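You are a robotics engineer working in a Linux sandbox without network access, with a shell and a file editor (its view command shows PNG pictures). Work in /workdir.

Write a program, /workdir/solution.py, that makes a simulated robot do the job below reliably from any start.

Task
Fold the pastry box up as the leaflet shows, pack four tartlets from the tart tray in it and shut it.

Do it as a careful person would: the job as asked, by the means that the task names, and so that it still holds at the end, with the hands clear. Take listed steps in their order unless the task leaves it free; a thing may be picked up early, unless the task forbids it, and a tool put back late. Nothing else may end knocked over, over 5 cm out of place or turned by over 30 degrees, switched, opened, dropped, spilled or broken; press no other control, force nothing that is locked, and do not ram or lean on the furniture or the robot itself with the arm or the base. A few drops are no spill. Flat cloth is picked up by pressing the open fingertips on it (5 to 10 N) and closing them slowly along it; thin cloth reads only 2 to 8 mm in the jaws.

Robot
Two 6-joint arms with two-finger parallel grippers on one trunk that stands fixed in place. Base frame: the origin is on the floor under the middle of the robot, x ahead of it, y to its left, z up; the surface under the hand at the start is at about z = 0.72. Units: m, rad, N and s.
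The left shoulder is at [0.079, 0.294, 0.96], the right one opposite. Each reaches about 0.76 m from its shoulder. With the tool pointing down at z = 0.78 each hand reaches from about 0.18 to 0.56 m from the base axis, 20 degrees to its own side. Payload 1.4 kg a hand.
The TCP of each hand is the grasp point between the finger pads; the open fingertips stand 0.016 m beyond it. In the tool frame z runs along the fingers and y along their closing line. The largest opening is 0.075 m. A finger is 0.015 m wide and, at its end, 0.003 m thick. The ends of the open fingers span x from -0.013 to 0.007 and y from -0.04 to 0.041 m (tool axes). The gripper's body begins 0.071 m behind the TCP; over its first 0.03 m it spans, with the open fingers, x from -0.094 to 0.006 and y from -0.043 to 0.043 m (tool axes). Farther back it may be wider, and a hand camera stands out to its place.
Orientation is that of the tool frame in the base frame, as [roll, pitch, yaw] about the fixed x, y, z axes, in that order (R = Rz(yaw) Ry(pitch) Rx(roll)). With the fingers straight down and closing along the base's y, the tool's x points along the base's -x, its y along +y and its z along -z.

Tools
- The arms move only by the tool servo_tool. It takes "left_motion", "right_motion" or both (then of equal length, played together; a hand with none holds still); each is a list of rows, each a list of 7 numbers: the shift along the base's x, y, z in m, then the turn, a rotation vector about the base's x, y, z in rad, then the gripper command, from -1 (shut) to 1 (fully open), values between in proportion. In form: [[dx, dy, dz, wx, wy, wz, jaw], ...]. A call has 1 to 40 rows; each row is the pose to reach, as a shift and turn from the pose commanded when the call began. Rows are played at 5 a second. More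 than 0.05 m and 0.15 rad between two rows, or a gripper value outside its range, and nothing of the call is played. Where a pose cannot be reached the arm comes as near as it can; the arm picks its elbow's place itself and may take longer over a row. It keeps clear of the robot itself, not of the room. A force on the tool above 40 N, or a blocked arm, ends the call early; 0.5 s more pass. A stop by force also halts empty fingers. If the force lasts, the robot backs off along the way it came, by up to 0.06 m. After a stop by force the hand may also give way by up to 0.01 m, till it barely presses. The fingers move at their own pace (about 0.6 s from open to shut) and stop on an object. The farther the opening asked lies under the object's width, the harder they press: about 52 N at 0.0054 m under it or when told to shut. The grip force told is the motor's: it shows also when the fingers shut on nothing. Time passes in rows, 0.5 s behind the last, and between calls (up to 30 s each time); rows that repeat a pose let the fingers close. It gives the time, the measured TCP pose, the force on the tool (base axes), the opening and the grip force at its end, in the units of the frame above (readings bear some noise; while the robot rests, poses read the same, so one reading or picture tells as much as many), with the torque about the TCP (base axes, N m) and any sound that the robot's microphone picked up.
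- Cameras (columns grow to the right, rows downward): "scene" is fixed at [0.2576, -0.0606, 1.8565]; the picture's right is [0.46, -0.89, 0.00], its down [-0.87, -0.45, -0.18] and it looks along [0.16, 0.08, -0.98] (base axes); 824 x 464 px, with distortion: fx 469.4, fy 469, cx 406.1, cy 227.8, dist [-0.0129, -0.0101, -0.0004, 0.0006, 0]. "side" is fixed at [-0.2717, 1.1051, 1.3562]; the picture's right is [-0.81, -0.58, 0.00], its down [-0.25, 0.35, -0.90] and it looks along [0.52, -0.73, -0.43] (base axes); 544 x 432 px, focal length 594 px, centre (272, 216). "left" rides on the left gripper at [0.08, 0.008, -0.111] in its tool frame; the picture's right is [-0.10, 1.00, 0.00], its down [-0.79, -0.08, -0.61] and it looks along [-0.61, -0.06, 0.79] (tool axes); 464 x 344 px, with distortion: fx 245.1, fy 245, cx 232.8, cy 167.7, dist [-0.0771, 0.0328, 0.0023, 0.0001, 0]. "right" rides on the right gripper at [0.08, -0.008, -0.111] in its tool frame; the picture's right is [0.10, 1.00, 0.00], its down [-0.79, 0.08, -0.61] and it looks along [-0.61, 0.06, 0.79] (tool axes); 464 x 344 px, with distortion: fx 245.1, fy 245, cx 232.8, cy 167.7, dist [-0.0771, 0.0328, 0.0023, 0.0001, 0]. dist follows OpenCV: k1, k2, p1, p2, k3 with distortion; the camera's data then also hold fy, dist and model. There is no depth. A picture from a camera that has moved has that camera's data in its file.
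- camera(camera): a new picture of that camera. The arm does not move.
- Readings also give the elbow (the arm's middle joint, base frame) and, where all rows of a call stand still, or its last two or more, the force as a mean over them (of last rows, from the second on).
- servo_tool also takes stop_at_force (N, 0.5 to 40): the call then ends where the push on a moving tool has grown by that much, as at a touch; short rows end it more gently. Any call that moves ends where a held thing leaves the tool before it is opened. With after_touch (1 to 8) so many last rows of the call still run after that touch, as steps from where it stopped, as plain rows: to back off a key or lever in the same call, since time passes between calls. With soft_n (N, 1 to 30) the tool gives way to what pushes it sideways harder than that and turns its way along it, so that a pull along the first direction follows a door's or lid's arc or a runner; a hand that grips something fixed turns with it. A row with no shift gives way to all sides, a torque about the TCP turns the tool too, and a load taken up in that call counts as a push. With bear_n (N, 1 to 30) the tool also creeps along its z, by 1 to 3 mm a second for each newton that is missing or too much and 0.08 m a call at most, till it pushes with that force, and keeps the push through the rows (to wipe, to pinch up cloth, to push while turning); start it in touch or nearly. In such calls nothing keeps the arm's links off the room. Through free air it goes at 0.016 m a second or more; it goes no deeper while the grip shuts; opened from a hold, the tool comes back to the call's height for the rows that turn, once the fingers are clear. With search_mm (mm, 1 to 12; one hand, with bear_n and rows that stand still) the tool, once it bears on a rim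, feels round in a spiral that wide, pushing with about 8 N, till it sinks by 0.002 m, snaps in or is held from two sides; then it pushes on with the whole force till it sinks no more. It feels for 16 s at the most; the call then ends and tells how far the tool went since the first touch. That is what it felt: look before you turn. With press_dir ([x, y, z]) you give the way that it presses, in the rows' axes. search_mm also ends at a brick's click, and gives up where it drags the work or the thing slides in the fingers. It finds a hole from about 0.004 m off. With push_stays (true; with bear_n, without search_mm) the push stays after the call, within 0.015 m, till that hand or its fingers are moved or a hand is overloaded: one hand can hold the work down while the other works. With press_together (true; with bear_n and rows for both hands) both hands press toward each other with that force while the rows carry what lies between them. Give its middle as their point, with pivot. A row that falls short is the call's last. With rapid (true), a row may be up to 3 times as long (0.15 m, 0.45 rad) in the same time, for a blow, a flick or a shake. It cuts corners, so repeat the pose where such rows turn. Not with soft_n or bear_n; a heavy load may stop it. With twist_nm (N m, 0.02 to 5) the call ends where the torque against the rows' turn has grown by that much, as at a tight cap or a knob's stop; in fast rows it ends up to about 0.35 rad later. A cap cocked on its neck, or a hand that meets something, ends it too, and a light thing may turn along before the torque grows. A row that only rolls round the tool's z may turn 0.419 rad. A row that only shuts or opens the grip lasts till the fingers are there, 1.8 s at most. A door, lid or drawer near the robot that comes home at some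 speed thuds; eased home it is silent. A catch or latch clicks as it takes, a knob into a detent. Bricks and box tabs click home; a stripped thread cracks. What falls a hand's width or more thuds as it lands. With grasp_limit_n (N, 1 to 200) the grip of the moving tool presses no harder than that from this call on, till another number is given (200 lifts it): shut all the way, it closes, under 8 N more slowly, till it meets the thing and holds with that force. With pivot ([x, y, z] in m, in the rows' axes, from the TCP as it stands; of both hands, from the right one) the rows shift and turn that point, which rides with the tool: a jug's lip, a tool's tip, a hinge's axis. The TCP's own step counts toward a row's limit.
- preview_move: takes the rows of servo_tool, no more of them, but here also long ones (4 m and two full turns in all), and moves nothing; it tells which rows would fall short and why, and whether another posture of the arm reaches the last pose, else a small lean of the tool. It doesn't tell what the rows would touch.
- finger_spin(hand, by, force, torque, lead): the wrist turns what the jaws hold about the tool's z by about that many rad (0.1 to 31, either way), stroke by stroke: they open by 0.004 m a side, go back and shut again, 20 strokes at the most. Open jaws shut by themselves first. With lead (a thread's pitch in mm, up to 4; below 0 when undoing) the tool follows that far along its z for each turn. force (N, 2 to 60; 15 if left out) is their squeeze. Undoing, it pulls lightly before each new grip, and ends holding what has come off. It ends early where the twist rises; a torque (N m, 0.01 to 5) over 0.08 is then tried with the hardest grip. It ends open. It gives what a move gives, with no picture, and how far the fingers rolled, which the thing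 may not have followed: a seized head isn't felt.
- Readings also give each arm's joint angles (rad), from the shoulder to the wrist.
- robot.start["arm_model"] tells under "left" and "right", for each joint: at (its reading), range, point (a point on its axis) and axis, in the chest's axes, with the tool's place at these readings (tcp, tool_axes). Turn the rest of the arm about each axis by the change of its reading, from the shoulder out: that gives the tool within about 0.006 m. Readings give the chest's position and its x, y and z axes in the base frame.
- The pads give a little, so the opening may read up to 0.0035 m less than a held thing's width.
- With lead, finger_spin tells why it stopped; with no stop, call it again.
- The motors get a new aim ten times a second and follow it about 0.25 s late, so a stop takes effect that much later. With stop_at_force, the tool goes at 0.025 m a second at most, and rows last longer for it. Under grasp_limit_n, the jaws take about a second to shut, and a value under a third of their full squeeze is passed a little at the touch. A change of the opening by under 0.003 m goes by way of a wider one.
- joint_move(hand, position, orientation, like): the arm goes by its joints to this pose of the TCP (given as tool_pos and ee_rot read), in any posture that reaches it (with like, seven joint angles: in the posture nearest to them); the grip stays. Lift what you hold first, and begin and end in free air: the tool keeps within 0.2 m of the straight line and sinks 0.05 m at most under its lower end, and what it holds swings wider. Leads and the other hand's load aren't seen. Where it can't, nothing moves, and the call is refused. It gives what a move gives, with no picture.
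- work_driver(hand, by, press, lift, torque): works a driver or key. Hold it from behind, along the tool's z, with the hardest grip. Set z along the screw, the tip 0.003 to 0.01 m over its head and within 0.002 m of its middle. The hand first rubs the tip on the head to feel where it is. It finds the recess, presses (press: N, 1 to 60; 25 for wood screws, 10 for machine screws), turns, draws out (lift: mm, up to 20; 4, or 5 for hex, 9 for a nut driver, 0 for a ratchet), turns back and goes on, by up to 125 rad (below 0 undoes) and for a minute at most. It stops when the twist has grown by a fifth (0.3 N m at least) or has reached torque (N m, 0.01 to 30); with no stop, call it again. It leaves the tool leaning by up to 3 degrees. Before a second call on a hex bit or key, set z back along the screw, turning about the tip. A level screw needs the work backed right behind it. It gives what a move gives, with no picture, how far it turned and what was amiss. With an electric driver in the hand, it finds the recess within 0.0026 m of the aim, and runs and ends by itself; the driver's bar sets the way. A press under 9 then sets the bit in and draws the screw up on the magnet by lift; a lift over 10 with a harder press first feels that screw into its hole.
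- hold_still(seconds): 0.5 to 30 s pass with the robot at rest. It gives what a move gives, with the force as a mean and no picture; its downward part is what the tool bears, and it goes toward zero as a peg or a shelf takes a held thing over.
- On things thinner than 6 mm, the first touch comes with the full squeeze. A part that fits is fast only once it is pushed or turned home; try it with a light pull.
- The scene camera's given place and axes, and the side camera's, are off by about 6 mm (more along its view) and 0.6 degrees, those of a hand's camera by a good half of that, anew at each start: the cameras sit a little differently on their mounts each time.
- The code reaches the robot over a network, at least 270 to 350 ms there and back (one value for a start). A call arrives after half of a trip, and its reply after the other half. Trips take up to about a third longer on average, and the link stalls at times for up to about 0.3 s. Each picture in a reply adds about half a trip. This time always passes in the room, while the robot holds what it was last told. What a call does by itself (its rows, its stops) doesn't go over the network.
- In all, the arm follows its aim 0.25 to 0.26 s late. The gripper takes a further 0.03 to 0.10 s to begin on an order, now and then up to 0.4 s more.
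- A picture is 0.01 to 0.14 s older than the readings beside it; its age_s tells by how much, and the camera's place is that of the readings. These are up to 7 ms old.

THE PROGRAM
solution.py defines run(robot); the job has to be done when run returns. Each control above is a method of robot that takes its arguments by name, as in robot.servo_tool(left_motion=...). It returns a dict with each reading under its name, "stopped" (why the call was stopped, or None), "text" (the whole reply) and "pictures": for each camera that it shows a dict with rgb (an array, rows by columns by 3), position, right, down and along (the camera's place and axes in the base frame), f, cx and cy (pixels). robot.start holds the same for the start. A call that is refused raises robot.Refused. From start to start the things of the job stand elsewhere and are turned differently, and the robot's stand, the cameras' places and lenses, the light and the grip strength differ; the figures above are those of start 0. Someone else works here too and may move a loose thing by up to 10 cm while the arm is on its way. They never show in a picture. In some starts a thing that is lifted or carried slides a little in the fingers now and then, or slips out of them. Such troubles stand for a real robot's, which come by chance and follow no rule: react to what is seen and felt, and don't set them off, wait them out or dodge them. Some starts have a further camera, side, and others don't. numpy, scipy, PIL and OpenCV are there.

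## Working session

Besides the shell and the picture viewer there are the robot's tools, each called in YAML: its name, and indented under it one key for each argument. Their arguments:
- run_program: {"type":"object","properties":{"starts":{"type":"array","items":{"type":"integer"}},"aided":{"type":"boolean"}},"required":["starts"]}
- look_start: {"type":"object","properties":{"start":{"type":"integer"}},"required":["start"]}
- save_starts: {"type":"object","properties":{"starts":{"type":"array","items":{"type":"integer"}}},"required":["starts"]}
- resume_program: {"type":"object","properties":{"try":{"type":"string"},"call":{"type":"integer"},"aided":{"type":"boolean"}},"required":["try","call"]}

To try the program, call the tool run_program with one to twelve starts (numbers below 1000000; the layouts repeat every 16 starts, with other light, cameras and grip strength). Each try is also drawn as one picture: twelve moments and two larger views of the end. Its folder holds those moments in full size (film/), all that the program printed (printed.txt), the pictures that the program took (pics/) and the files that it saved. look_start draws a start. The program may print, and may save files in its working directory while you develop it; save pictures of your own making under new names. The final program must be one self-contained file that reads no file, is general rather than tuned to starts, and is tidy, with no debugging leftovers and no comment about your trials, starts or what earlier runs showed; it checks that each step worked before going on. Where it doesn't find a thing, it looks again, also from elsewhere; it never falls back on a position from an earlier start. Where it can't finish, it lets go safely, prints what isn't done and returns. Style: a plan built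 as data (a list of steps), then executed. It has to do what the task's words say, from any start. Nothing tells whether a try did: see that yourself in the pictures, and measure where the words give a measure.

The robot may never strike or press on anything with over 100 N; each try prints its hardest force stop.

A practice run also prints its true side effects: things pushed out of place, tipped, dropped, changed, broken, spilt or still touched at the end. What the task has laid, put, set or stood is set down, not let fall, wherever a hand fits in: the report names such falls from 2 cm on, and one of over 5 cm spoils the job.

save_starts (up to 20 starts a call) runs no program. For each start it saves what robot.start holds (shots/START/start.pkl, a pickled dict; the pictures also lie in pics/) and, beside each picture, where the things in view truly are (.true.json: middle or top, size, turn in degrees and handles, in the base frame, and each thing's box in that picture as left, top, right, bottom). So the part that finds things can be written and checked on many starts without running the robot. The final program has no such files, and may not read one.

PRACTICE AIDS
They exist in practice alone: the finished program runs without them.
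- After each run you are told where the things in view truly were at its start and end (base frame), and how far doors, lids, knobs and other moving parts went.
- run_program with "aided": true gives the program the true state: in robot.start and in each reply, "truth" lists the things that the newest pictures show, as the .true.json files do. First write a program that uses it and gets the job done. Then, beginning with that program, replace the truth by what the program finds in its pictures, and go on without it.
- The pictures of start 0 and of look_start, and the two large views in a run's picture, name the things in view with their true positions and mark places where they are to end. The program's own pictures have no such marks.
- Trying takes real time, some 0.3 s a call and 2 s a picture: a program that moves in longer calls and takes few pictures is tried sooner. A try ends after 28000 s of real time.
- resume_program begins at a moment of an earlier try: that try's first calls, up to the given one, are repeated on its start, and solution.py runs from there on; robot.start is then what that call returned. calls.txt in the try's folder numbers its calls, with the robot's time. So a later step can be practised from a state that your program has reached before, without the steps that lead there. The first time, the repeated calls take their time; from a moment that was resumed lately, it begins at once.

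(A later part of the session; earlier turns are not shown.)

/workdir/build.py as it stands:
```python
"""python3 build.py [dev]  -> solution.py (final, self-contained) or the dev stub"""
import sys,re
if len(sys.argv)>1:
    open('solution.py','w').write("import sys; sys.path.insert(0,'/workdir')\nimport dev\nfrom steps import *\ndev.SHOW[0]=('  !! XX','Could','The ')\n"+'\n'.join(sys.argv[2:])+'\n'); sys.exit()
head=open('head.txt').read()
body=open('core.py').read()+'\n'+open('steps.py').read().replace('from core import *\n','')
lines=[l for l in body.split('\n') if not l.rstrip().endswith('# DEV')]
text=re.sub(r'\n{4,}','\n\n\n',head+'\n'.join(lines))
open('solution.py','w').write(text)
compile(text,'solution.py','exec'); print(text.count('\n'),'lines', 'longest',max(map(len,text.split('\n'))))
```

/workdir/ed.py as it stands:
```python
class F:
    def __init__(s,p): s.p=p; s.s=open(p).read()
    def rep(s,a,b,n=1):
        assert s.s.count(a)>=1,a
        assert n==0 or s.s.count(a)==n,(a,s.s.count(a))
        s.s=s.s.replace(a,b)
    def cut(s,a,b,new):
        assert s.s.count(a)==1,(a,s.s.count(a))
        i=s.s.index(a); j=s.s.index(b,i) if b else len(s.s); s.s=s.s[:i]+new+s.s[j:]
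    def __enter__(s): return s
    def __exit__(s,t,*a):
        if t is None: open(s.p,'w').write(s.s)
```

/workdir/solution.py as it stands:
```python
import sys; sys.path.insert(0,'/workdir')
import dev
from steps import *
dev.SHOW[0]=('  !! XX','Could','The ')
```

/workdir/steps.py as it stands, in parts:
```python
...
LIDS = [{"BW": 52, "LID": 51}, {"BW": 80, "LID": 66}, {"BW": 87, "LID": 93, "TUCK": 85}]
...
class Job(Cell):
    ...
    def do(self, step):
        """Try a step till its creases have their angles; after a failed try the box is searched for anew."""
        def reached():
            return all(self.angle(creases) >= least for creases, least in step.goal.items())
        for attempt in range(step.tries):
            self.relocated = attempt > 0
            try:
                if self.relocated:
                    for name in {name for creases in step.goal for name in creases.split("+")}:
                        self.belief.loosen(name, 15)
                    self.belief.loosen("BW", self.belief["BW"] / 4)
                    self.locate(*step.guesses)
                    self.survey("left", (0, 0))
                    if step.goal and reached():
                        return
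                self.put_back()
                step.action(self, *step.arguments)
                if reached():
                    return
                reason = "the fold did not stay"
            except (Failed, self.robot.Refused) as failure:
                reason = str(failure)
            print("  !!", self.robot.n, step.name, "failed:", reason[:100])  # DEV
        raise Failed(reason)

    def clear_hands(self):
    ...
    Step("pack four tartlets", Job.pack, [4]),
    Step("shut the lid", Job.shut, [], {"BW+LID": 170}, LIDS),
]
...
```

```bash
cd /workdir && for s in runs/105_start*; do grep -h "see .*BW=.*LID=.*TUCK=" $s/all.txt | tail -1 | cut -c1-70; done; python3 build.py dev; (timeout 400 python3 mock.py 0 > /tmp/m0.txt 2>&1 &) ; timeout 400 python3 mock.py 13 > /tmp/m13.txt 2>&1; sleep 5; tail -42 /tmp/m0.txt | cut -c1-150; grep '!!' /tmp/m13.txt | cut -c1-150; tail -3 /tmp/m13.txt
```

```text
521 see 0.95 BW=86~2 LID=92~1 TUCK=85~15 | box 6 -4 1 y-1 t0 RS91 LS89
509 see 0.96 BW=86~2 LID=91~1 TUCK=85~15 | box -3 -8 1 y-2 t0 LS90 RFE
529 see 0.96 BW=87~2 LID=90~1 TUCK=85~15 | box -1 -10 1 y-2 t0 LS90 RF
525 see 0.96 BW=86~2 LID=91~2 TUCK=85~15 | box 4 -14 1 y-3 t0 LS90 RFE
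519 see 0.96 BW=86~2 LID=91~2 TUCK=85~15 | box -7 7 1 y1 t0 RS90 RFE90
589 see 0.92 BW=82~2 LID=95~2 TUCK=85~15 | box 1 -6 1 y-0 t0 LS92 RFE9
538 see 0.99 BW=86~2 LID=91~1 TUCK=85~15 | box -1 -9 1 y-1 t0 LS90 RFE
534 see 0.96 BW=86~2 LID=92~2 TUCK=85~15 | box -4 -0 1 y-0 t0 RS90 RFE
535 see 0.88 BW=86~2 LID=90~2 LW=98~2 TUCK=85~15 | box -6 -1 1 y-0 t0 
570 see 0.94 BW=76~1 LID=63~1 TUCK=48~3 | box 1 -3 1 y-1 t0 RS90 RFE90
choose left 141 76 1 -45 -40 slack 2
== step 7 bend ['LS', 14, 12] call 98 t0
choose right 180 30 17 slack 12
choose left -160 0 slack 6
== step 8 fold_ear ['left', 'LBE', 80] call 113 t0
choose left -120 10 slack 5
== step 9 fold_ear ['left', 'RBE', 80] call 124 t0
choose left 180 30 -85 slack 20
choose right 260 20 slack 1
== step 10 fold_ear ['right', 'LFE', 78] call 140 t0
choose right -80 30 slack 5
== step 11 fold_ear ['right', 'RFE', 76] call 151 t0
choose left 72 LS 1 0 50 slack 2
== step 12 tip_over ['FW'] call 163 t0
choose left 125 10 0 -15 1 slack 4
choose left 194 30 -76 slack 20
choose right 180 20 slack 4
== step 13 roll_front [] call 213 t0
choose left 72 RS 1 0 0 slack 8
== step 14 tip_over ['BW'] call 225 t0
choose right -25 -15 1 slack 8
choose left 100 15 0 0 0 296 90 -1 slack 4
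== step 15 raise_lid [] call 243 t0
choose left 135 0 20 25 98 259 90 -1 slack 4
choose left 150 0 0 0 98 259 45 1 slack 4
== step 16 fold_wing ['RW'] call 262 t0
choose left 124 0 0 0 -98 259 135 -1 slack 3
choose left 150 0 20 25 -98 259 105 1 slack 4
== step 17 fold_wing ['LW'] call 285 t0
choose left 104 0 0 0 0 299 130 -1 slack 4
== step 18 fold_tuck [] call 295 t0
== step 19 bring_to_tray [] call 301 t0
choose right 30 slack 29
choose 201 -293 33 37 35 35 0 0 6 6
== step 20 pack [4] call 313 t0
choose right 180 38 15 slack 7
choose left 180 10 slack 12
choose right 180 20 slack 5
choose left 90 -26 0 slack 8
choose right 20 slack 17
== step 21 shut [] call 365 t0
start 0 calls 258 rows 1972
!! line [1149, 1094, 881, 919, 148, 68] {'reach right': -7} {'right': array([ 6., 70., 44., 18., 90., -0.])}
!! line [1149, 1094, 881, 940, 68] {'reach right': 0} {'right': array([ 46.,  43.,  93.,  -3., 103., -13.])}
!! line [1149, 1094, 1056, 1040, 68] {'arms': -18} {}
!! line [1149, 1094, 1056, 1040, 68] {'arms': -18} {}
!! line [1149, 1094, 1056, 1043, 68] {'arms': -18} {}
!! line [1149, 1094, 1056, 1043, 68] {'arms': -10} {}
!! line [1149, 1094, 1056, 1043, 68] {'arms': -10} {}
!! line [1149, 1094, 1056, 1040, 68] {'arms': -2} {}
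choose right 10 slack 14
== step 21 shut [] call 390 t0
start 13 calls 277 rows 2132
```

```bash
cd /workdir && python3 - <<'E'
from ed import F
with F('steps.py') as f:
    f.rep('''{"BW+LID": 170}, LIDS),''','''{"BW": 72, "BW+LID": 170}, LIDS),''')
    f.rep('''            print("  !!", self.robot.n, step.name, "failed:", reason[:100])  # DEV
''','''            print("  !!", self.robot.n, step.name, "failed:", reason[:100])  # DEV
            print(f"Try {attempt + 1} to {step.name} failed: {reason}.")
''')
E
python3 build.py && python3 -m pyflakes solution.py; grep -n "dbg\|DEV\|mock" solution.py
```

```text
1784 lines longest 162
python3.13: No module named pyflakes
```

run_program:
  starts: [96,97,98,99,100,101,102,103,104,105,109,111]
  aided: false

```text
start 96: the program ran to its end; ended at 1154 s after 485 calls; force stops 0; side effects: none; picture: runs/106_start96/film.png
truly, at the start (base frame, m): pastry box middle [0.398, 0.245, 0.721], turned 11.0 degrees; tartlet middle [0.358, -0.016, 0.733], turned -123.0 degrees; pastry box inside top [0.397, 0.246, 0.723], turned 11.0 degrees; tartlet middle [0.554, -0.133, 0.733], turned -54.0 degrees; tartlet middle [0.427, -0.051, 0.733], turned -100.0 degrees; tartlet middle [0.486, -0.098, 0.733], turned -77.0 degrees; tart tray middle [0.456, -0.074, 0.724], turned -123.0 degrees; pastry box left side middle [0.299, 0.226, 0.721], turned to 0.0 degrees (shut 90.0, open 0.0); hopper lid middle [0.41, -0.307, 0.736], turned -90.0 degrees; pastry box left front ear middle [0.32, 0.122, 0.721], turned to 0.0 degrees (shut 90.0, open 0.0); pastry box front wall middle [0.418, 0.141, 0.721], turned to -0.0 degrees (shut 90.0, open 0.0); pastry box wall top middle [0.422, 0.12, 0.721],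 turned to 0.0 degrees (shut 90.0, open 0.0); pastry box left back ear middle [0.28, 0.328, 0.721], turned to 0.0 degrees (shut 90.0, open 0.0); pastry box back wall middle [0.378, 0.348, 0.721], turned to -0.0 degrees (shut 90.0, open 0.0); pastry box inner wall middle [0.426, 0.099, 0.721], turned to 0.0 degrees (shut 90.0, open 0.0); pastry box right side middle [0.496, 0.264, 0.721], turned to 0.0 degrees (shut 90.0, open 0.0)
truly, at the end (base frame, m): pastry box middle [0.345, 0.15, 0.721], turned -1.0 degrees; tartlet middle [0.382, 0.194, 0.732], turned -30.0 degrees; pastry box inside top [0.345, 0.152, 0.723], turned -1.0 degrees; tartlet middle [0.316, 0.189, 0.732], turned -54.0 degrees; tartlet middle [0.38, 0.121, 0.732], turned -51.0 degrees; tartlet middle [0.315, 0.121, 0.732], turned -122.0 degrees; pump valve middle [0.32, -0.407, 0.73], turned -90.0 degrees; push bar middle [0.302, -0.65, 0.732], turned -90.0 degrees; seal ring middle [0.395, -0.482, 0.724], turned -90.0 degrees; seal ring middle [0.395, -0.407, 0.724], turned -90.0 degrees; pump barrel middle [0.48, -0.407, 0.755], turned -90.0 degrees; jam filler base middle [0.459, -0.65, 0.753], turned -90.0 degrees; hopper lid middle [0.41, -0.307, 0.736], turned -90.0 degrees; pastry box left back ear middle [0.286, 0.234, 0.74], turned to 89.4 degrees (shut 90.0, open 0.0); piston middle [0.555, -0.482, 0.769], turned -90.0 degrees; pastry box back wall middle [0.346, 0.237, 0.74], turned to 89.0 degrees (shut 90.0, open 0.0)
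truly, parts that move: pastry box left side turns from 90 (shut) to 0 (open) degrees: 0 at the start, -0.2 to 136 on the way, 89.2 at the end; pastry box left front ear turns from 90 (shut) to 0 (open) degrees: 0 at the start, -2.3 to 140.2 on the way, 89.4 at the end; pastry box front wall turns from 90 (shut) to 0 (open) degrees: -0 at the start, -0 to 93.6 on the way, 89.3 at the end; pastry box wall top turns from 90 (shut) to 0 (open) degrees: 0 at the start, -0.1 to 97.1 on the way, 80 at the end; pastry box left back ear turns from 90 (shut) to 0 (open) degrees: 0 at the start, -2 to 161.5 on the way, 89.4 at the end; pastry box back wall turns from 90 (shut) to 0 (open) degrees: -0 at the start, -7.9 to 90.7 on the way, 89 at the end; pastry box inner wall turns from 90 (shut) to 0 (open) degrees: 0 at the start, 0 to 110.7 on the way, 98.8 at the end; pastry box right side turns from 90 (shut) to 0 (open) degrees: 0 at the start, -0.3 to 146 on the way, 91.2 at the end

start 97: the program ran to its end; ended at 1398 s after 581 calls; force stops 1, the hardest at 40 N; side effects: none; picture: runs/106_start97/film.png
truly, at the start (base frame, m): pastry box middle [0.283, 0.138, 0.721], turned 21.0 degrees; tartlet middle [0.472, -0.081, 0.733], turned -27.0 degrees; pastry box inside top [0.282, 0.14, 0.723], turned 21.0 degrees; tartlet middle [0.542, -0.051, 0.733], turned -4.0 degrees; tartlet middle [0.326, -0.127, 0.733], turned -73.0 degrees; tartlet middle [0.397, -0.096, 0.733], turned -50.0 degrees; pastry box right side middle [0.377, 0.174, 0.721], turned to 0.0 degrees (shut 90.0, open 0.0); pastry box inner wall middle [0.336, -0.001, 0.721], turned to 0.0 degrees (shut 90.0, open 0.0); pastry box right front ear middle [0.414,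 0.074, 0.721], turned to 0.0 degrees (shut 90.0, open 0.0); tart tray middle [0.434, -0.089, 0.724], turned -73.0 degrees; pastry box wall top middle [0.328, 0.019, 0.721], turned to 0.0 degrees (shut 90.0, open 0.0); pastry box right back ear middle [0.339, 0.271, 0.721], turned to 0.0 degrees (shut 90.0, open 0.0); pastry box front wall middle [0.32, 0.04, 0.721], turned to -0.0 degrees (shut 90.0, open 0.0); pastry box left front ear middle [0.227, 0.004, 0.721], turned to 0.0 degrees (shut 90.0, open 0.0); pastry box back wall middle [0.246, 0.237, 0.721], turned to -0.0 degrees (shut 90.0, open 0.0); pastry box left side middle [0.189, 0.103, 0.721], turned to 0.0 degrees (shut 90.0, open 0.0)
truly, at the end (base frame, m): pastry box middle [0.382, 0.08, 0.721], turned -1.0 degrees; tartlet middle [0.418, 0.118, 0.732], turned 4.0 degrees; pastry box inside top [0.382, 0.082, 0.723], turned -1.0 degrees; tartlet middle [0.353, 0.117, 0.732], turned -29.0 degrees; tartlet middle [0.418, 0.048, 0.732], turned -34.0 degrees; tartlet middle [0.352, 0.051, 0.732], turned -53.0 degrees; seal ring middle [0.295, -0.532, 0.724], turned -90.0 degrees; pump valve middle [0.22, -0.457, 0.73], turned -90.0 degrees; seal ring middle [0.295, -0.457, 0.724], turned -90.0 degrees; pump barrel middle [0.38, -0.457, 0.755], turned -90.0 degrees; hopper lid middle [0.31, -0.357, 0.736], turned -90.0 degrees; push bar middle [0.202, -0.7, 0.732], turned -90.0 degrees; piston middle [0.455, -0.532, 0.769], turned -90.0 degrees; piston middle [0.455, -0.457, 0.769], turned -90.0 degrees; jam filler base middle [0.359, -0.7, 0.753], turned -90.0 degrees; dishcloth middle [0.265, 0.802, 0.725]
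truly, parts that move: pastry box right side turns from 90 (shut) to 0 (open) degrees: 0 at the start, -0.8 to 144.7 on the way, 89.5 at the end; pastry box inner wall turns from 90 (shut) to 0 (open) degrees: 0 at the start, 0 to 108.5 on the way, 92.4 at the end; pastry box right front ear turns from 90 (shut) to 0 (open) degrees: 0 at the start, -20 to 153.5 on the way, 89.4 at the end; pastry box wall top turns from 90 (shut) to 0 (open) degrees: 0 at the start, 0 to 109.2 on the way, 86.5 at the end; pastry box right back ear turns from 90 (shut) to 0 (open) degrees: 0 at the start, -23.5 to 158.5 on the way, 89.8 at the end; pastry box front wall turns from 90 (shut) to 0 (open) degrees: -0 at the start, -0 to 92.7 on the way, 89.2 at the end; pastry box left front ear turns from 90 (shut) to 0 (open) degrees: 0 at the start, -9.3 to 144.3 on the way, 89.4 at the end; pastry box back wall turns from 90 (shut) to 0 (open) degrees: -0 at the start, -8 to 90.7 on the way, 86.3 at the end
Try 1 to raise the front wall failed: the fold did not stay.
Try 1 to roll the inner wall over the ears and lock it failed: the tabs did not click.

start 98: the program ran to its end; ended at 1171 s after 480 calls; force stops 0; side effects: none; picture: runs/106_start98/film.png
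truly, at the start (base frame, m): pastry box middle [0.46, 0.165, 0.721], turned -7.0 degrees; tartlet middle [0.564, -0.1, 0.733], turned 74.0 degrees; pastry box inside top [0.46, 0.167, 0.723], turned -7.0 degrees; tartlet middle [0.418, -0.059, 0.733], turned 120.0 degrees; tartlet middle [0.489, -0.087, 0.733], turned 97.0 degrees; tartlet middle [0.342, -0.047, 0.733], turned 143.0 degrees; pump valve middle [0.32, -0.457, 0.73], turned -90.0 degrees; seal ring middle [0.395, -0.532, 0.724], turned -90.0 degrees; seal ring middle [0.395, -0.457, 0.724], turned -90.0 degrees; pump barrel middle [0.48, -0.457, 0.755], turned -90.0 degrees; pastry box left front ear middle [0.348, 0.072, 0.721], turned to 0.0 degrees (shut 90.0, open 0.0); pastry box left side middle [0.361, 0.177, 0.721], turned to 0.0 degrees (shut 90.0, open 0.0); push bar middle [0.302, -0.7, 0.732], turned -90.0 degrees; hopper lid middle [0.41, -0.357, 0.736], turned -90.0 degrees; pastry box front wall middle [0.448, 0.061, 0.721], turned to -0.0 degrees (shut 90.0, open 0.0); pastry box wall top middle [0.445, 0.039, 0.721], turned to 0.0 degrees (shut 90.0, open 0.0)
truly, at the end (base frame, m): pastry box middle [0.355, 0.118, 0.721], turned 0.0 degrees; tartlet middle [0.39, 0.159, 0.732], turned 95.0 degrees; pastry box inside top [0.355, 0.119, 0.723], turned 0.0 degrees; tartlet middle [0.324, 0.157, 0.732], turned 104.0 degrees; tartlet middle [0.388, 0.088, 0.732], turned 140.0 degrees; tartlet middle [0.322, 0.089, 0.732], turned 146.0 degrees; pump valve middle [0.32, -0.457, 0.73], turned -90.0 degrees; seal ring middle [0.395, -0.532, 0.724], turned -90.0 degrees; seal ring middle [0.395, -0.457, 0.724], turned -90.0 degrees; push bar middle [0.302, -0.7, 0.732], turned -90.0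 degrees; pump barrel middle [0.48, -0.457, 0.755], turned -90.0 degrees; hopper lid middle [0.41, -0.357, 0.736], turned -90.0 degrees; jam filler base middle [0.459, -0.7, 0.753], turned -90.0 degrees; piston middle [0.555, -0.532, 0.769], turned -90.0 degrees; piston middle [0.555, -0.457, 0.769], turned -90.0 degrees; dishcloth middle [0.365, 0.802, 0.725]
truly, parts that move: pastry box left front ear turns from 90 (shut) to 0 (open) degrees: 0 at the start, -1.9 to 152.3 on the way, 89.5 at the end; pastry box left side turns from 90 (shut) to 0 (open) degrees: 0 at the start, -0.5 to 135.7 on the way, 89.4 at the end; pastry box front wall turns from 90 (shut) to 0 (open) degrees: -0 at the start, -0 to 92.7 on the way, 89.3 at the end; pastry box wall top turns from 90 (shut) to 0 (open) degrees: 0 at the start, 0 to 98.8 on the way, 79.6 at the end; pastry box left lid wing turns from 90 (shut) to 0 (open) degrees: 0 at the start, 0 to 149 on the way, 88.7 at the end; pastry box lid flap turns from 90 (shut) to 0 (open) degrees: 0 at the start, -8.6 to 111.5 on the way, 83.6 at the end; pastry box right side turns from 90 (shut) to 0 (open) degrees: 0 at the start, -0.2 to 145.9 on the way, 90.5 at the end; pastry box back wall turns from 90 (shut) to 0 (open) degrees: -0 at the start, -1.6 to 90.7 on the way, 86.2 at the end

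start 99: the program ran to its end; ended at 1296 s after 555 calls; force stops 0; side effects: none; picture: runs/106_start99/film.png
truly, at the start (base frame, m): pastry box middle [0.447, 0.081, 0.721], turned 16.0 degrees; tartlet middle [0.523, -0.269, 0.733], turned -94.0 degrees; pastry box inside top [0.446, 0.083, 0.723], turned 16.0 degrees; tartlet middle [0.658, -0.338, 0.733], turned -48.0 degrees; tartlet middle [0.451, -0.241, 0.733], turned -117.0 degrees; tartlet middle [0.587, -0.31, 0.733], turned -71.0 degrees; pastry box left side middle [0.35, 0.054, 0.721], turned to 0.0 degrees (shut 90.0, open 0.0); pastry box left back ear middle [0.323, 0.155, 0.721], turned to 0.0 degrees (shut 90.0, open 0.0); pastry box left front ear middle [0.379, -0.048, 0.721], turned to 0.0 degrees (shut 90.0, open 0.0); pastry box back wall middle [0.418, 0.182, 0.721], turned to -0.0 degrees (shut 90.0, open 0.0); pastry box left lid wing middle [0.303, 0.257, 0.721], turned to 0.0 degrees (shut 90.0, open 0.0); pastry box front wall middle [0.475, -0.02, 0.721], turned to -0.0 degrees (shut 90.0, open 0.0); pastry box wall top middle [0.481, -0.041, 0.721], turned to 0.0 degrees (shut 90.0, open 0.0); pastry box lid middle [0.391, 0.279, 0.721], turned to 0.0 degrees (shut 90.0, open 0.0); pastry box inner wall middle [0.487, -0.062, 0.721], turned to 0.0 degrees (shut 90.0, open 0.0); pastry box right side middle [0.543, 0.108, 0.721], turned to 0.0 degrees (shut 90.0, open 0.0)
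truly, at the end (base frame, m): pastry box middle [0.379, 0.053, 0.721], turned -2.0 degrees; tartlet middle [0.413, 0.089, 0.732], turned 4.0 degrees; pastry box inside top [0.379, 0.055, 0.723], turned -2.0 degrees; tartlet middle [0.347, 0.09, 0.732], turned -47.0 degrees; tartlet middle [0.411, 0.021, 0.732], turned 34.0 degrees; tartlet middle [0.346, 0.022, 0.732], turned -77.0 degrees; pump valve middle [0.37, -0.607, 0.73], turned -90.0 degrees; dishcloth middle [0.415, 0.652, 0.725]; hopper lid middle [0.46, -0.507, 0.736], turned -90.0 degrees; seal ring middle [0.445, -0.607, 0.724], turned -90.0 degrees; seal ring middle [0.445, -0.682, 0.724], turned -90.0 degrees; pump barrel middle [0.53, -0.607, 0.755], turned -90.0 degrees; push bar middle [0.352, -0.85, 0.732], turned -90.0 degrees; pastry box left back ear middle [0.321, 0.138, 0.74], turned to 89.7 degrees (shut 90.0, open 0.0); piston middle [0.605, -0.607, 0.769], turned -90.0 degrees; pastry box back wall middle [0.381, 0.141, 0.74], turned to 86.2 degrees (shut 90.0, open 0.0)
truly, parts that move: pastry box left side turns from 90 (shut) to 0 (open) degrees: 0 at the start, -1.1 to 137.7 on the way, 89.4 at the end; pastry box left back ear turns from 90 (shut) to 0 (open) degrees: 0 at the start, -5 to 152.5 on the way, 89.7 at the end; pastry box left front ear turns from 90 (shut) to 0 (open) degrees: 0 at the start, -4.7 to 152.3 on the way, 89.5 at the end; pastry box back wall turns from 90 (shut) to 0 (open) degrees: -0 at the start, -2.6 to 90.7 on the way, 86.2 at the end; pastry box left lid wing turns from 90 (shut) to 0 (open) degrees: 0 at the start, 0 to 148.5 on the way, 87.8 at the end; pastry box front wall turns from 90 (shut) to 0 (open) degrees: -0 at the start, -0 to 91.6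 on the way, 89.3 at the end; pastry box wall top turns from 90 (shut) to 0 (open) degrees: 0 at the start, 0 to 98.3 on the way, 80.3 at the end; pastry box lid turns from 90 (shut) to 0 (open) degrees: 0 at the start, -2.7 to 95.5 on the way, 95.5 at the end
Try 1 to fold the left back ear in failed: the fold did not stay.
Try 1 to roll the inner wall over the ears and lock it failed: the tabs did not click.

start 100: the program ran to its end; ended at 1130 s after 464 calls; force stops 0; side effects: none; picture: runs/106_start100/film.png
truly, at the start (base frame, m): pastry box middle [0.38, 0.09, 0.721], turned 29.0 degrees; tartlet middle [0.57, -0.16, 0.733], turned 99.0 degrees; pastry box inside top [0.379, 0.092, 0.723], turned 29.0 degrees; tartlet middle [0.496, -0.181, 0.733], turned 122.0 degrees; tartlet middle [0.42, -0.185, 0.733], turned 145.0 degrees; tartlet middle [0.346, -0.205, 0.733], turned 168.0 degrees; pastry box left side middle [0.293, 0.041, 0.721], turned to 0.0 degrees (shut 90.0, open 0.0); pastry box left back ear middle [0.242, 0.133, 0.721], turned to 0.0 degrees (shut 90.0, open 0.0); pastry box back wall middle [0.328, 0.182, 0.721], turned to -0.0 degrees (shut 90.0, open 0.0); pastry box left front ear middle [0.345, -0.051, 0.721], turned to 0.0 degrees (shut 90.0, open 0.0); pastry box front wall middle [0.431, -0.001, 0.721], turned to -0.0 degrees (shut 90.0, open 0.0); pastry box wall top middle [0.442, -0.02, 0.721], turned to 0.0 degrees (shut 90.0, open 0.0); pastry box right side middle [0.467, 0.139, 0.721], turned to 0.0 degrees (shut 90.0, open 0.0); pastry box inner wall middle [0.453, -0.039, 0.721], turned to 0.0 degrees (shut 90.0, open 0.0); tart tray middle [0.458, -0.183, 0.724], turned 99.0 degrees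; pastry box right back ear middle [0.416, 0.23, 0.721], turned to 0.0 degrees (shut 90.0, open 0.0)
truly, at the end (base frame, m): pastry box middle [0.384, 0.056, 0.721], turned -1.0 degrees; tartlet middle [0.419, 0.096, 0.732], turned 117.0 degrees; pastry box inside top [0.384, 0.058, 0.723], turned -1.0 degrees; tartlet middle [0.356, 0.095, 0.732], turned 131.0 degrees; tartlet middle [0.417, 0.026, 0.732], turned -99.0 degrees; tartlet middle [0.352, 0.03, 0.732], turned -160.0 degrees; pump valve middle [0.27, -0.507, 0.73], turned -90.0 degrees; seal ring middle [0.345, -0.507, 0.724], turned -90.0 degrees; seal ring middle [0.345, -0.582, 0.724], turned -90.0 degrees; pump barrel middle [0.43, -0.507, 0.755], turned -90.0 degrees; hopper lid middle [0.36, -0.407, 0.736], turned -90.0 degrees; push bar middle [0.252, -0.75, 0.732], turned -90.0 degrees; dishcloth middle [0.315, 0.752, 0.725]; piston middle [0.505, -0.507, 0.769], turned -90.0 degrees; piston middle [0.505, -0.582, 0.769], turned -90.0 degrees; jam filler base middle [0.409, -0.75, 0.753], turned -90.0 degrees
truly, parts that move: pastry box left side turns from 90 (shut) to 0 (open) degrees: 0 at the start, -0.2 to 140.5 on the way, 89.6 at the end; pastry box left back ear turns from 90 (shut) to 0 (open) degrees: 0 at the start, -12 to 152.2 on the way, 89.6 at the end; pastry box back wall turns from 90 (shut) to 0 (open) degrees: -0 at the start, -2.6 to 90.7 on the way, 86.2 at the end; pastry box left front ear turns from 90 (shut) to 0 (open) degrees: 0 at the start, -9.4 to 150 on the way, 89.4 at the end; pastry box front wall turns from 90 (shut) to 0 (open) degrees: -0 at the start, -0 to 91.2 on the way, 89.2 at the end; pastry box wall top turns from 90 (shut) to 0 (open) degrees: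 0 at the start, 0 to 114.4 on the way, 84.6 at the end; pastry box right side turns from 90 (shut) to 0 (open) degrees: 0 at the start, -0.4 to 146.2 on the way, 90.1 at the end; pastry box inner wall turns from 90 (shut) to 0 (open) degrees: 0 at the start, -3.9 to 110 on the way, 94.3 at the end

start 101: the program ran to its end; ended at 1467 s after 652 calls; force stops 6, the hardest at 47 N; side effects: none; picture: runs/106_start101/film.png
truly, at the start (base frame, m): pastry box middle [0.329, 0.148, 0.721], turned -15.0 degrees; tartlet middle [0.476, -0.146, 0.733], turned 22.0 degrees; pastry box inside top [0.329, 0.15, 0.723], turned -15.0 degrees; tartlet middle [0.315, -0.308, 0.733], turned -47.0 degrees; tartlet middle [0.365, -0.25, 0.733], turned -24.0 degrees; tartlet middle [0.426, -0.204, 0.733], turned -1.0 degrees; pastry box front wall middle [0.301, 0.047, 0.721], turned to -0.0 degrees (shut 90.0, open 0.0); pastry box wall top middle [0.296, 0.026, 0.721], turned to 0.0 degrees (shut 90.0, open 0.0); pastry box inner wall middle [0.29, 0.005, 0.721], turned to 0.0 degrees (shut 90.0, open 0.0); pastry box right front ear middle [0.398, 0.02, 0.721], turned to 0.0 degrees (shut 90.0, open 0.0); pastry box right side middle [0.426, 0.122, 0.721], turned to 0.0 degrees (shut 90.0, open 0.0); pastry box left front ear middle [0.205, 0.072, 0.721], turned to 0.0 degrees (shut 90.0, open 0.0); pastry box left side middle [0.232, 0.175, 0.721], turned to 0.0 degrees (shut 90.0, open 0.0); pastry box back wall middle [0.357, 0.25, 0.721], turned to -0.0 degrees (shut 90.0, open 0.0); pastry box right back ear middle [0.453, 0.223, 0.721], turned to 0.0 degrees (shut 90.0, open 0.0); pastry box left back ear middle [0.26, 0.275, 0.721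], turned to 0.0 degrees (shut 90.0, open 0.0)
truly, at the end (base frame, m): pastry box middle [0.383, 0.204, 0.721], turned 0.0 degrees; tartlet middle [0.414, 0.234, 0.732], turned 36.0 degrees; pastry box inside top [0.383, 0.206, 0.723], turned 0.0 degrees; tartlet middle [0.351, 0.232, 0.732], turned 11.0 degrees; tartlet middle [0.415, 0.171, 0.732], turned 102.0 degrees; tartlet middle [0.349, 0.17, 0.732], turned 14.0 degrees; pump valve middle [0.22, -0.557, 0.73], turned -90.0 degrees; seal ring middle [0.295, -0.557, 0.724], turned -90.0 degrees; pump barrel middle [0.38, -0.557, 0.755], turned -90.0 degrees; hopper lid middle [0.31, -0.457, 0.736], turned -90.0 degrees; seal ring middle [0.295, -0.632, 0.724], turned -90.0 degrees; piston middle [0.455, -0.557, 0.769], turned -90.0 degrees; dishcloth middle [0.265, 0.702, 0.725]; piston middle [0.455, -0.632, 0.769], turned -90.0 degrees; pastry box left back ear middle [0.324, 0.288, 0.739], turned to 89.2 degrees (shut 90.0, open 0.0); pastry box back wall middle [0.384, 0.292, 0.74], turned to 85.1 degrees (shut 90.0, open 0.0)
truly, parts that move: pastry box front wall turns from 90 (shut) to 0 (open) degrees: -0 at the start, -0 to 92.5 on the way, 89.2 at the end; pastry box wall top turns from 90 (shut) to 0 (open) degrees: 0 at the start, 0 to 105.5 on the way, 92.8 at the end; pastry box inner wall turns from 90 (shut) to 0 (open) degrees: 0 at the start, -1.3 to 109.2 on the way, 86.1 at the end; pastry box right front ear turns from 90 (shut) to 0 (open) degrees: 0 at the start, -25.6 to 151.7 on the way, 89.5 at the end; pastry box right side turns from 90 (shut) to 0 (open) degrees: 0 at the start, -0.3 to 146.8 on the way, 91.9 at the end; pastry box left front ear turns from 90 (shut) to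 0 (open) degrees: 0 at the start, -6.8 to 152.5 on the way, 89.5 at the end; pastry box left side turns from 90 (shut) to 0 (open) degrees: 0 at the start, -0.6 to 139.2 on the way, 91.7 at the end; pastry box back wall turns from 90 (shut) to 0 (open) degrees: -0 at the start, -2.4 to 90.9 on the way, 85.1 at the end
Try 1 to roll the inner wall over the ears and lock it failed: the tabs did not click.
Try 1 to shut the lid failed: the box is not where it was.

start 102: the program ran to its end; ended at 1209 s after 507 calls; force stops 0; side effects: none; picture: runs/106_start102/film.png
truly, at the start (base frame, m): pastry box middle [0.465, 0.142, 0.721], turned -3.0 degrees; tartlet middle [0.422, -0.109, 0.733], turned -98.0 degrees; pastry box inside top [0.465, 0.144, 0.723], turned -3.0 degrees; tartlet middle [0.499, -0.111, 0.733], turned -75.0 degrees; tartlet middle [0.649, -0.132, 0.733], turned -29.0 degrees; tartlet middle [0.573, -0.13, 0.733], turned -52.0 degrees; pastry box left side middle [0.365, 0.148, 0.721], turned to 0.0 degrees (shut 90.0, open 0.0); pastry box left front ear middle [0.359, 0.042, 0.721], turned to 0.0 degrees (shut 90.0, open 0.0); pastry box left back ear middle [0.371, 0.252, 0.721], turned to 0.0 degrees (shut 90.0, open 0.0); pastry box front wall middle [0.459, 0.037, 0.721], turned to -0.0 degrees (shut 90.0, open 0.0); pastry box back wall middle [0.47, 0.247, 0.721], turned to -0.0 degrees (shut 90.0, open 0.0); pastry box wall top middle [0.457, 0.015, 0.721], turned to 0.0 degrees (shut 90.0, open 0.0); pastry box inner wall middle [0.456, -0.006, 0.721], turned to 0.0 degrees (shut 90.0, open 0.0); pastry box left lid wing middle [0.385, 0.355, 0.721], turned to 0.0 degrees (shut 90.0, open 0.0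); tart tray middle [0.536, -0.12, 0.724], turned -98.0 degrees; pastry box right side middle [0.565, 0.136, 0.721], turned to 0.0 degrees (shut 90.0, open 0.0)
truly, at the end (base frame, m): pastry box middle [0.395, 0.054, 0.721], turned -1.0 degrees; tartlet middle [0.432, 0.097, 0.732], turned 4.0 degrees; pastry box inside top [0.395, 0.056, 0.723], turned -1.0 degrees; tartlet middle [0.362, 0.093, 0.732], turned -47.0 degrees; tartlet middle [0.429, 0.025, 0.732], turned -26.0 degrees; tartlet middle [0.362, 0.028, 0.732], turned -75.0 degrees; pump valve middle [0.37, -0.507, 0.73], turned -90.0 degrees; seal ring middle [0.445, -0.507, 0.724], turned -90.0 degrees; seal ring middle [0.445, -0.582, 0.724], turned -90.0 degrees; push bar middle [0.352, -0.75, 0.732], turned -90.0 degrees; hopper lid middle [0.46, -0.407, 0.736], turned -90.0 degrees; dishcloth middle [0.415, 0.752, 0.725]; pump barrel middle [0.53, -0.507, 0.755], turned -90.0 degrees; jam filler base middle [0.509, -0.75, 0.753], turned -90.0 degrees; piston middle [0.605, -0.507, 0.769], turned -90.0 degrees; piston middle [0.605, -0.582, 0.769], turned -90.0 degrees
truly, parts that move: pastry box left side turns from 90 (shut) to 0 (open) degrees: 0 at the start, -0.4 to 138.1 on the way, 89.6 at the end; pastry box left front ear turns from 90 (shut) to 0 (open) degrees: 0 at the start, -5.2 to 150.5 on the way, 89.4 at the end; pastry box left back ear turns from 90 (shut) to 0 (open) degrees: 0 at the start, -5.7 to 153.7 on the way, 89.7 at the end; pastry box front wall turns from 90 (shut) to 0 (open) degrees: -0 at the start, -0 to 91.4 on the way, 89.2 at the end; pastry box back wall turns from 90 (shut) to 0 (open) degrees: -0 at the start, -4.5 to 90.7 on the way, 86.2 at the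 end; pastry box wall top turns from 90 (shut) to 0 (open) degrees: 0 at the start, 0 to 103.9 on the way, 82.3 at the end; pastry box inner wall turns from 90 (shut) to 0 (open) degrees: 0 at the start, -0.1 to 110.3 on the way, 96.5 at the end; pastry box left lid wing turns from 90 (shut) to 0 (open) degrees: 0 at the start, 0 to 149.1 on the way, 88.7 at the end

start 103: the program ran to its end; ended at 67 s after 27 calls; force stops 0; side effects: none; picture: runs/106_start103/film.png
truly, at the start (base frame, m): pastry box middle [0.352, -0.018, 0.721], turned -15.0 degrees; tartlet middle [0.374, -0.299, 0.733], turned 121.0 degrees; pastry box inside top [0.352, -0.016, 0.723], turned -15.0 degrees; tartlet middle [0.521, -0.337, 0.733], turned 75.0 degrees; tartlet middle [0.299, -0.287, 0.733], turned 144.0 degrees; tartlet middle [0.446, -0.326, 0.733], turned 98.0 degrees; pastry box left side middle [0.255, 0.008, 0.721], turned to 0.0 degrees (shut 90.0, open 0.0); pastry box left front ear middle [0.227, -0.094, 0.721], turned to 0.0 degrees (shut 90.0, open 0.0); pastry box front wall middle [0.324, -0.12, 0.721], turned to -0.0 degrees (shut 90.0, open 0.0); pastry box wall top middle [0.318, -0.141, 0.721], turned to 0.0 degrees (shut 90.0, open 0.0); pastry box left back ear middle [0.283, 0.109, 0.721], turned to 0.0 degrees (shut 90.0, open 0.0); pastry box inner wall middle [0.313, -0.161, 0.721], turned to 0.0 degrees (shut 90.0, open 0.0); pastry box back wall middle [0.379, 0.084, 0.721], turned to -0.0 degrees (shut 90.0, open 0.0); pastry box right side middle [0.448, -0.044, 0.721], turned to 0.0 degrees (shut 90.0, open 0.0); pastry box right front ear middle [0.42, -0.146, 0.721], turned to 0.0 degrees (shut 90.0, open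 0.0); tart tray middle [0.41, -0.312, 0.724], turned 75.0 degrees
truly, at the end (base frame, m): pastry box middle [0.352, -0.018, 0.721], turned -15.0 degrees; tartlet middle [0.374, -0.299, 0.733], turned 121.0 degrees; pastry box inside top [0.352, -0.016, 0.723], turned -15.0 degrees; tartlet middle [0.521, -0.337, 0.733], turned 75.0 degrees; tartlet middle [0.299, -0.287, 0.733], turned 144.0 degrees; tartlet middle [0.446, -0.326, 0.733], turned 98.0 degrees; pump valve middle [0.27, -0.607, 0.73], turned -90.0 degrees; hopper lid middle [0.36, -0.507, 0.736], turned -90.0 degrees; seal ring middle [0.345, -0.607, 0.724], turned -90.0 degrees; dishcloth middle [0.315, 0.652, 0.725]; pump barrel middle [0.43, -0.607, 0.755], turned -90.0 degrees; seal ring middle [0.345, -0.682, 0.724], turned -90.0 degrees; piston middle [0.505, -0.607, 0.769], turned -90.0 degrees; tart tray middle [0.41, -0.312, 0.724], turned 75.0 degrees; piston middle [0.505, -0.682, 0.769], turned -90.0 degrees; pastry box lid flap middle [0.43, 0.272, 0.721], turned to 0.0 degrees (shut 90.0, open 0.0)
truly, parts that move: pastry box left side turns from 90 (shut) to 0 (open) degrees: 0 at the start, 0 to 0 on the way, 0 at the end; pastry box left front ear turns from 90 (shut) to 0 (open) degrees: 0 at the start, 0 to 0 on the way, 0 at the end; pastry box front wall turns from 90 (shut) to 0 (open) degrees: -0 at the start, -0 to -0 on the way, -0 at the end; pastry box wall top turns from 90 (shut) to 0 (open) degrees: 0 at the start, 0 to 0 on the way, 0 at the end; pastry box left back ear turns from 90 (shut) to 0 (open) degrees: 0 at the start, 0 to 0 on the way, 0 at the end; pastry box inner wall turns from 90 (shut) to 0 (open) degrees: 0 at the start, 0 to 0 on the way,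 0 at the end; pastry box back wall turns from 90 (shut) to 0 (open) degrees: -0 at the start, -0 to -0 on the way, -0 at the end; pastry box right side turns from 90 (shut) to 0 (open) degrees: 0 at the start, 0 to 0 on the way, 0 at the end
Try 1 to learn how the left arm is off failed: the blank did not lie still.
Try 2 to learn how the left arm is off failed: the box is not where it was.
Try 3 to learn how the left arm is off failed: the box is not where it was.
Try 4 to learn how the left arm is off failed: the box is not where it was.
Could not learn how the left arm is off: the box is not where it was. Not done: learn how the left arm is off; slide the blank between the arms; learn how the right arm is off; raise the right side; raise the left side; set the right side upright; set the left side upright; fold the left back ear in; fold the right back ear in; fold the left front ear in; fold the right front ear in; raise the front wall; roll the inner wall over the ears and lock it; raise the back wall; raise the lid; fold the right wing in; fold the left wing in; fold the lid's flap in; bring the box to the tray; pack four tartlets; shut the lid.

start 104: the program ran to its end; ended at 1242 s after 527 calls; force stops 2, the hardest at 40 N; side effects: none; picture: runs/106_start104/film.png
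truly, at the start (base frame, m): pastry box middle [0.493, 0.166, 0.721], turned 14.0 degrees; tartlet middle [0.482, -0.107, 0.733], turned -77.0 degrees; pastry box inside top [0.492, 0.167, 0.723], turned 14.0 degrees; tartlet middle [0.632, -0.132, 0.733], turned -31.0 degrees; tartlet middle [0.406, -0.102, 0.733], turned -100.0 degrees; tartlet middle [0.556, -0.128, 0.733], turned -54.0 degrees; pastry box left side middle [0.395, 0.142, 0.721], turned to 0.0 degrees (shut 90.0, open 0.0); tart tray middle [0.519, -0.117, 0.724], turned -100.0 degrees; pastry box left front ear middle [0.42, 0.039, 0.721], turned to 0.0 degrees (shut 90.0, open 0.0); pastry box left back ear middle [0.371, 0.244, 0.721], turned to 0.0 degrees (shut 90.0, open 0.0); hopper lid middle [0.46, -0.407, 0.736], turned -90.0 degrees; pastry box front wall middle [0.517, 0.063, 0.721], turned to -0.0 degrees (shut 90.0, open 0.0); pastry box inner wall middle [0.527, 0.021, 0.721], turned to 0.0 degrees (shut 90.0, open 0.0); pastry box back wall middle [0.468, 0.268, 0.721], turned to -0.0 degrees (shut 90.0, open 0.0); pastry box wall top middle [0.522, 0.042, 0.721], turned to 0.0 degrees (shut 90.0, open 0.0); pastry box left lid wing middle [0.356, 0.347, 0.721], turned to 0.0 degrees (shut 90.0, open 0.0)
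truly, at the end (base frame, m): pastry box middle [0.384, 0.069, 0.721], turned 0.0 degrees; tartlet middle [0.418, 0.111, 0.732], turned 3.0 degrees; pastry box inside top [0.384, 0.071, 0.723], turned 0.0 degrees; tartlet middle [0.353, 0.112, 0.732], turned -47.0 degrees; tartlet middle [0.415, 0.042, 0.732], turned 34.0 degrees; tartlet middle [0.349, 0.04, 0.732], turned -92.0 degrees; pump valve middle [0.37, -0.507, 0.73], turned -90.0 degrees; seal ring middle [0.445, -0.507, 0.724], turned -90.0 degrees; seal ring middle [0.445, -0.582, 0.724], turned -90.0 degrees; hopper lid middle [0.46, -0.407, 0.736], turned -90.0 degrees; pump barrel middle [0.53, -0.507, 0.755], turned -90.0 degrees; push bar middle [0.352, -0.75, 0.732], turned -90.0 degrees; piston middle [0.605, -0.507, 0.769], turned -90.0 degrees; piston middle [0.605, -0.582, 0.769], turned -90.0 degrees; jam filler base middle [0.509, -0.75, 0.753], turned -90.0 degrees; pastry box left back ear middle [0.323, 0.153, 0.74], turned to 89.6 degrees (shut 90.0, open 0.0)
truly, parts that move: pastry box left side turns from 90 (shut) to 0 (open) degrees: 0 at the start, -1 to 137.2 on the way, 89.6 at the end; pastry box left front ear turns from 90 (shut) to 0 (open) degrees: 0 at the start, -3.9 to 154.3 on the way, 89.5 at the end; pastry box left back ear turns from 90 (shut) to 0 (open) degrees: 0 at the start, -3.9 to 167.4 on the way, 89.6 at the end; pastry box front wall turns from 90 (shut) to 0 (open) degrees: -0 at the start, -0 to 92.9 on the way, 89.2 at the end; pastry box inner wall turns from 90 (shut) to 0 (open) degrees: 0 at the start, 0 to 109.9 on the way, 96.7 at the end; pastry box back wall turns from 90 (shut) to 0 (open) degrees: -0 at the start, -3.2 to 90.7 on the way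, 86.2 at the end; pastry box wall top turns from 90 (shut) to 0 (open) degrees: 0 at the start, 0 to 104.8 on the way, 82.1 at the end; pastry box left lid wing turns from 90 (shut) to 0 (open) degrees: 0 at the start, 0 to 148.9 on the way, 88.9 at the end

start 105: the program ran to its end; ended at 1362 s after 617 calls; force stops 7, the hardest at 48 N; side effects: none; picture: runs/106_start105/film.png
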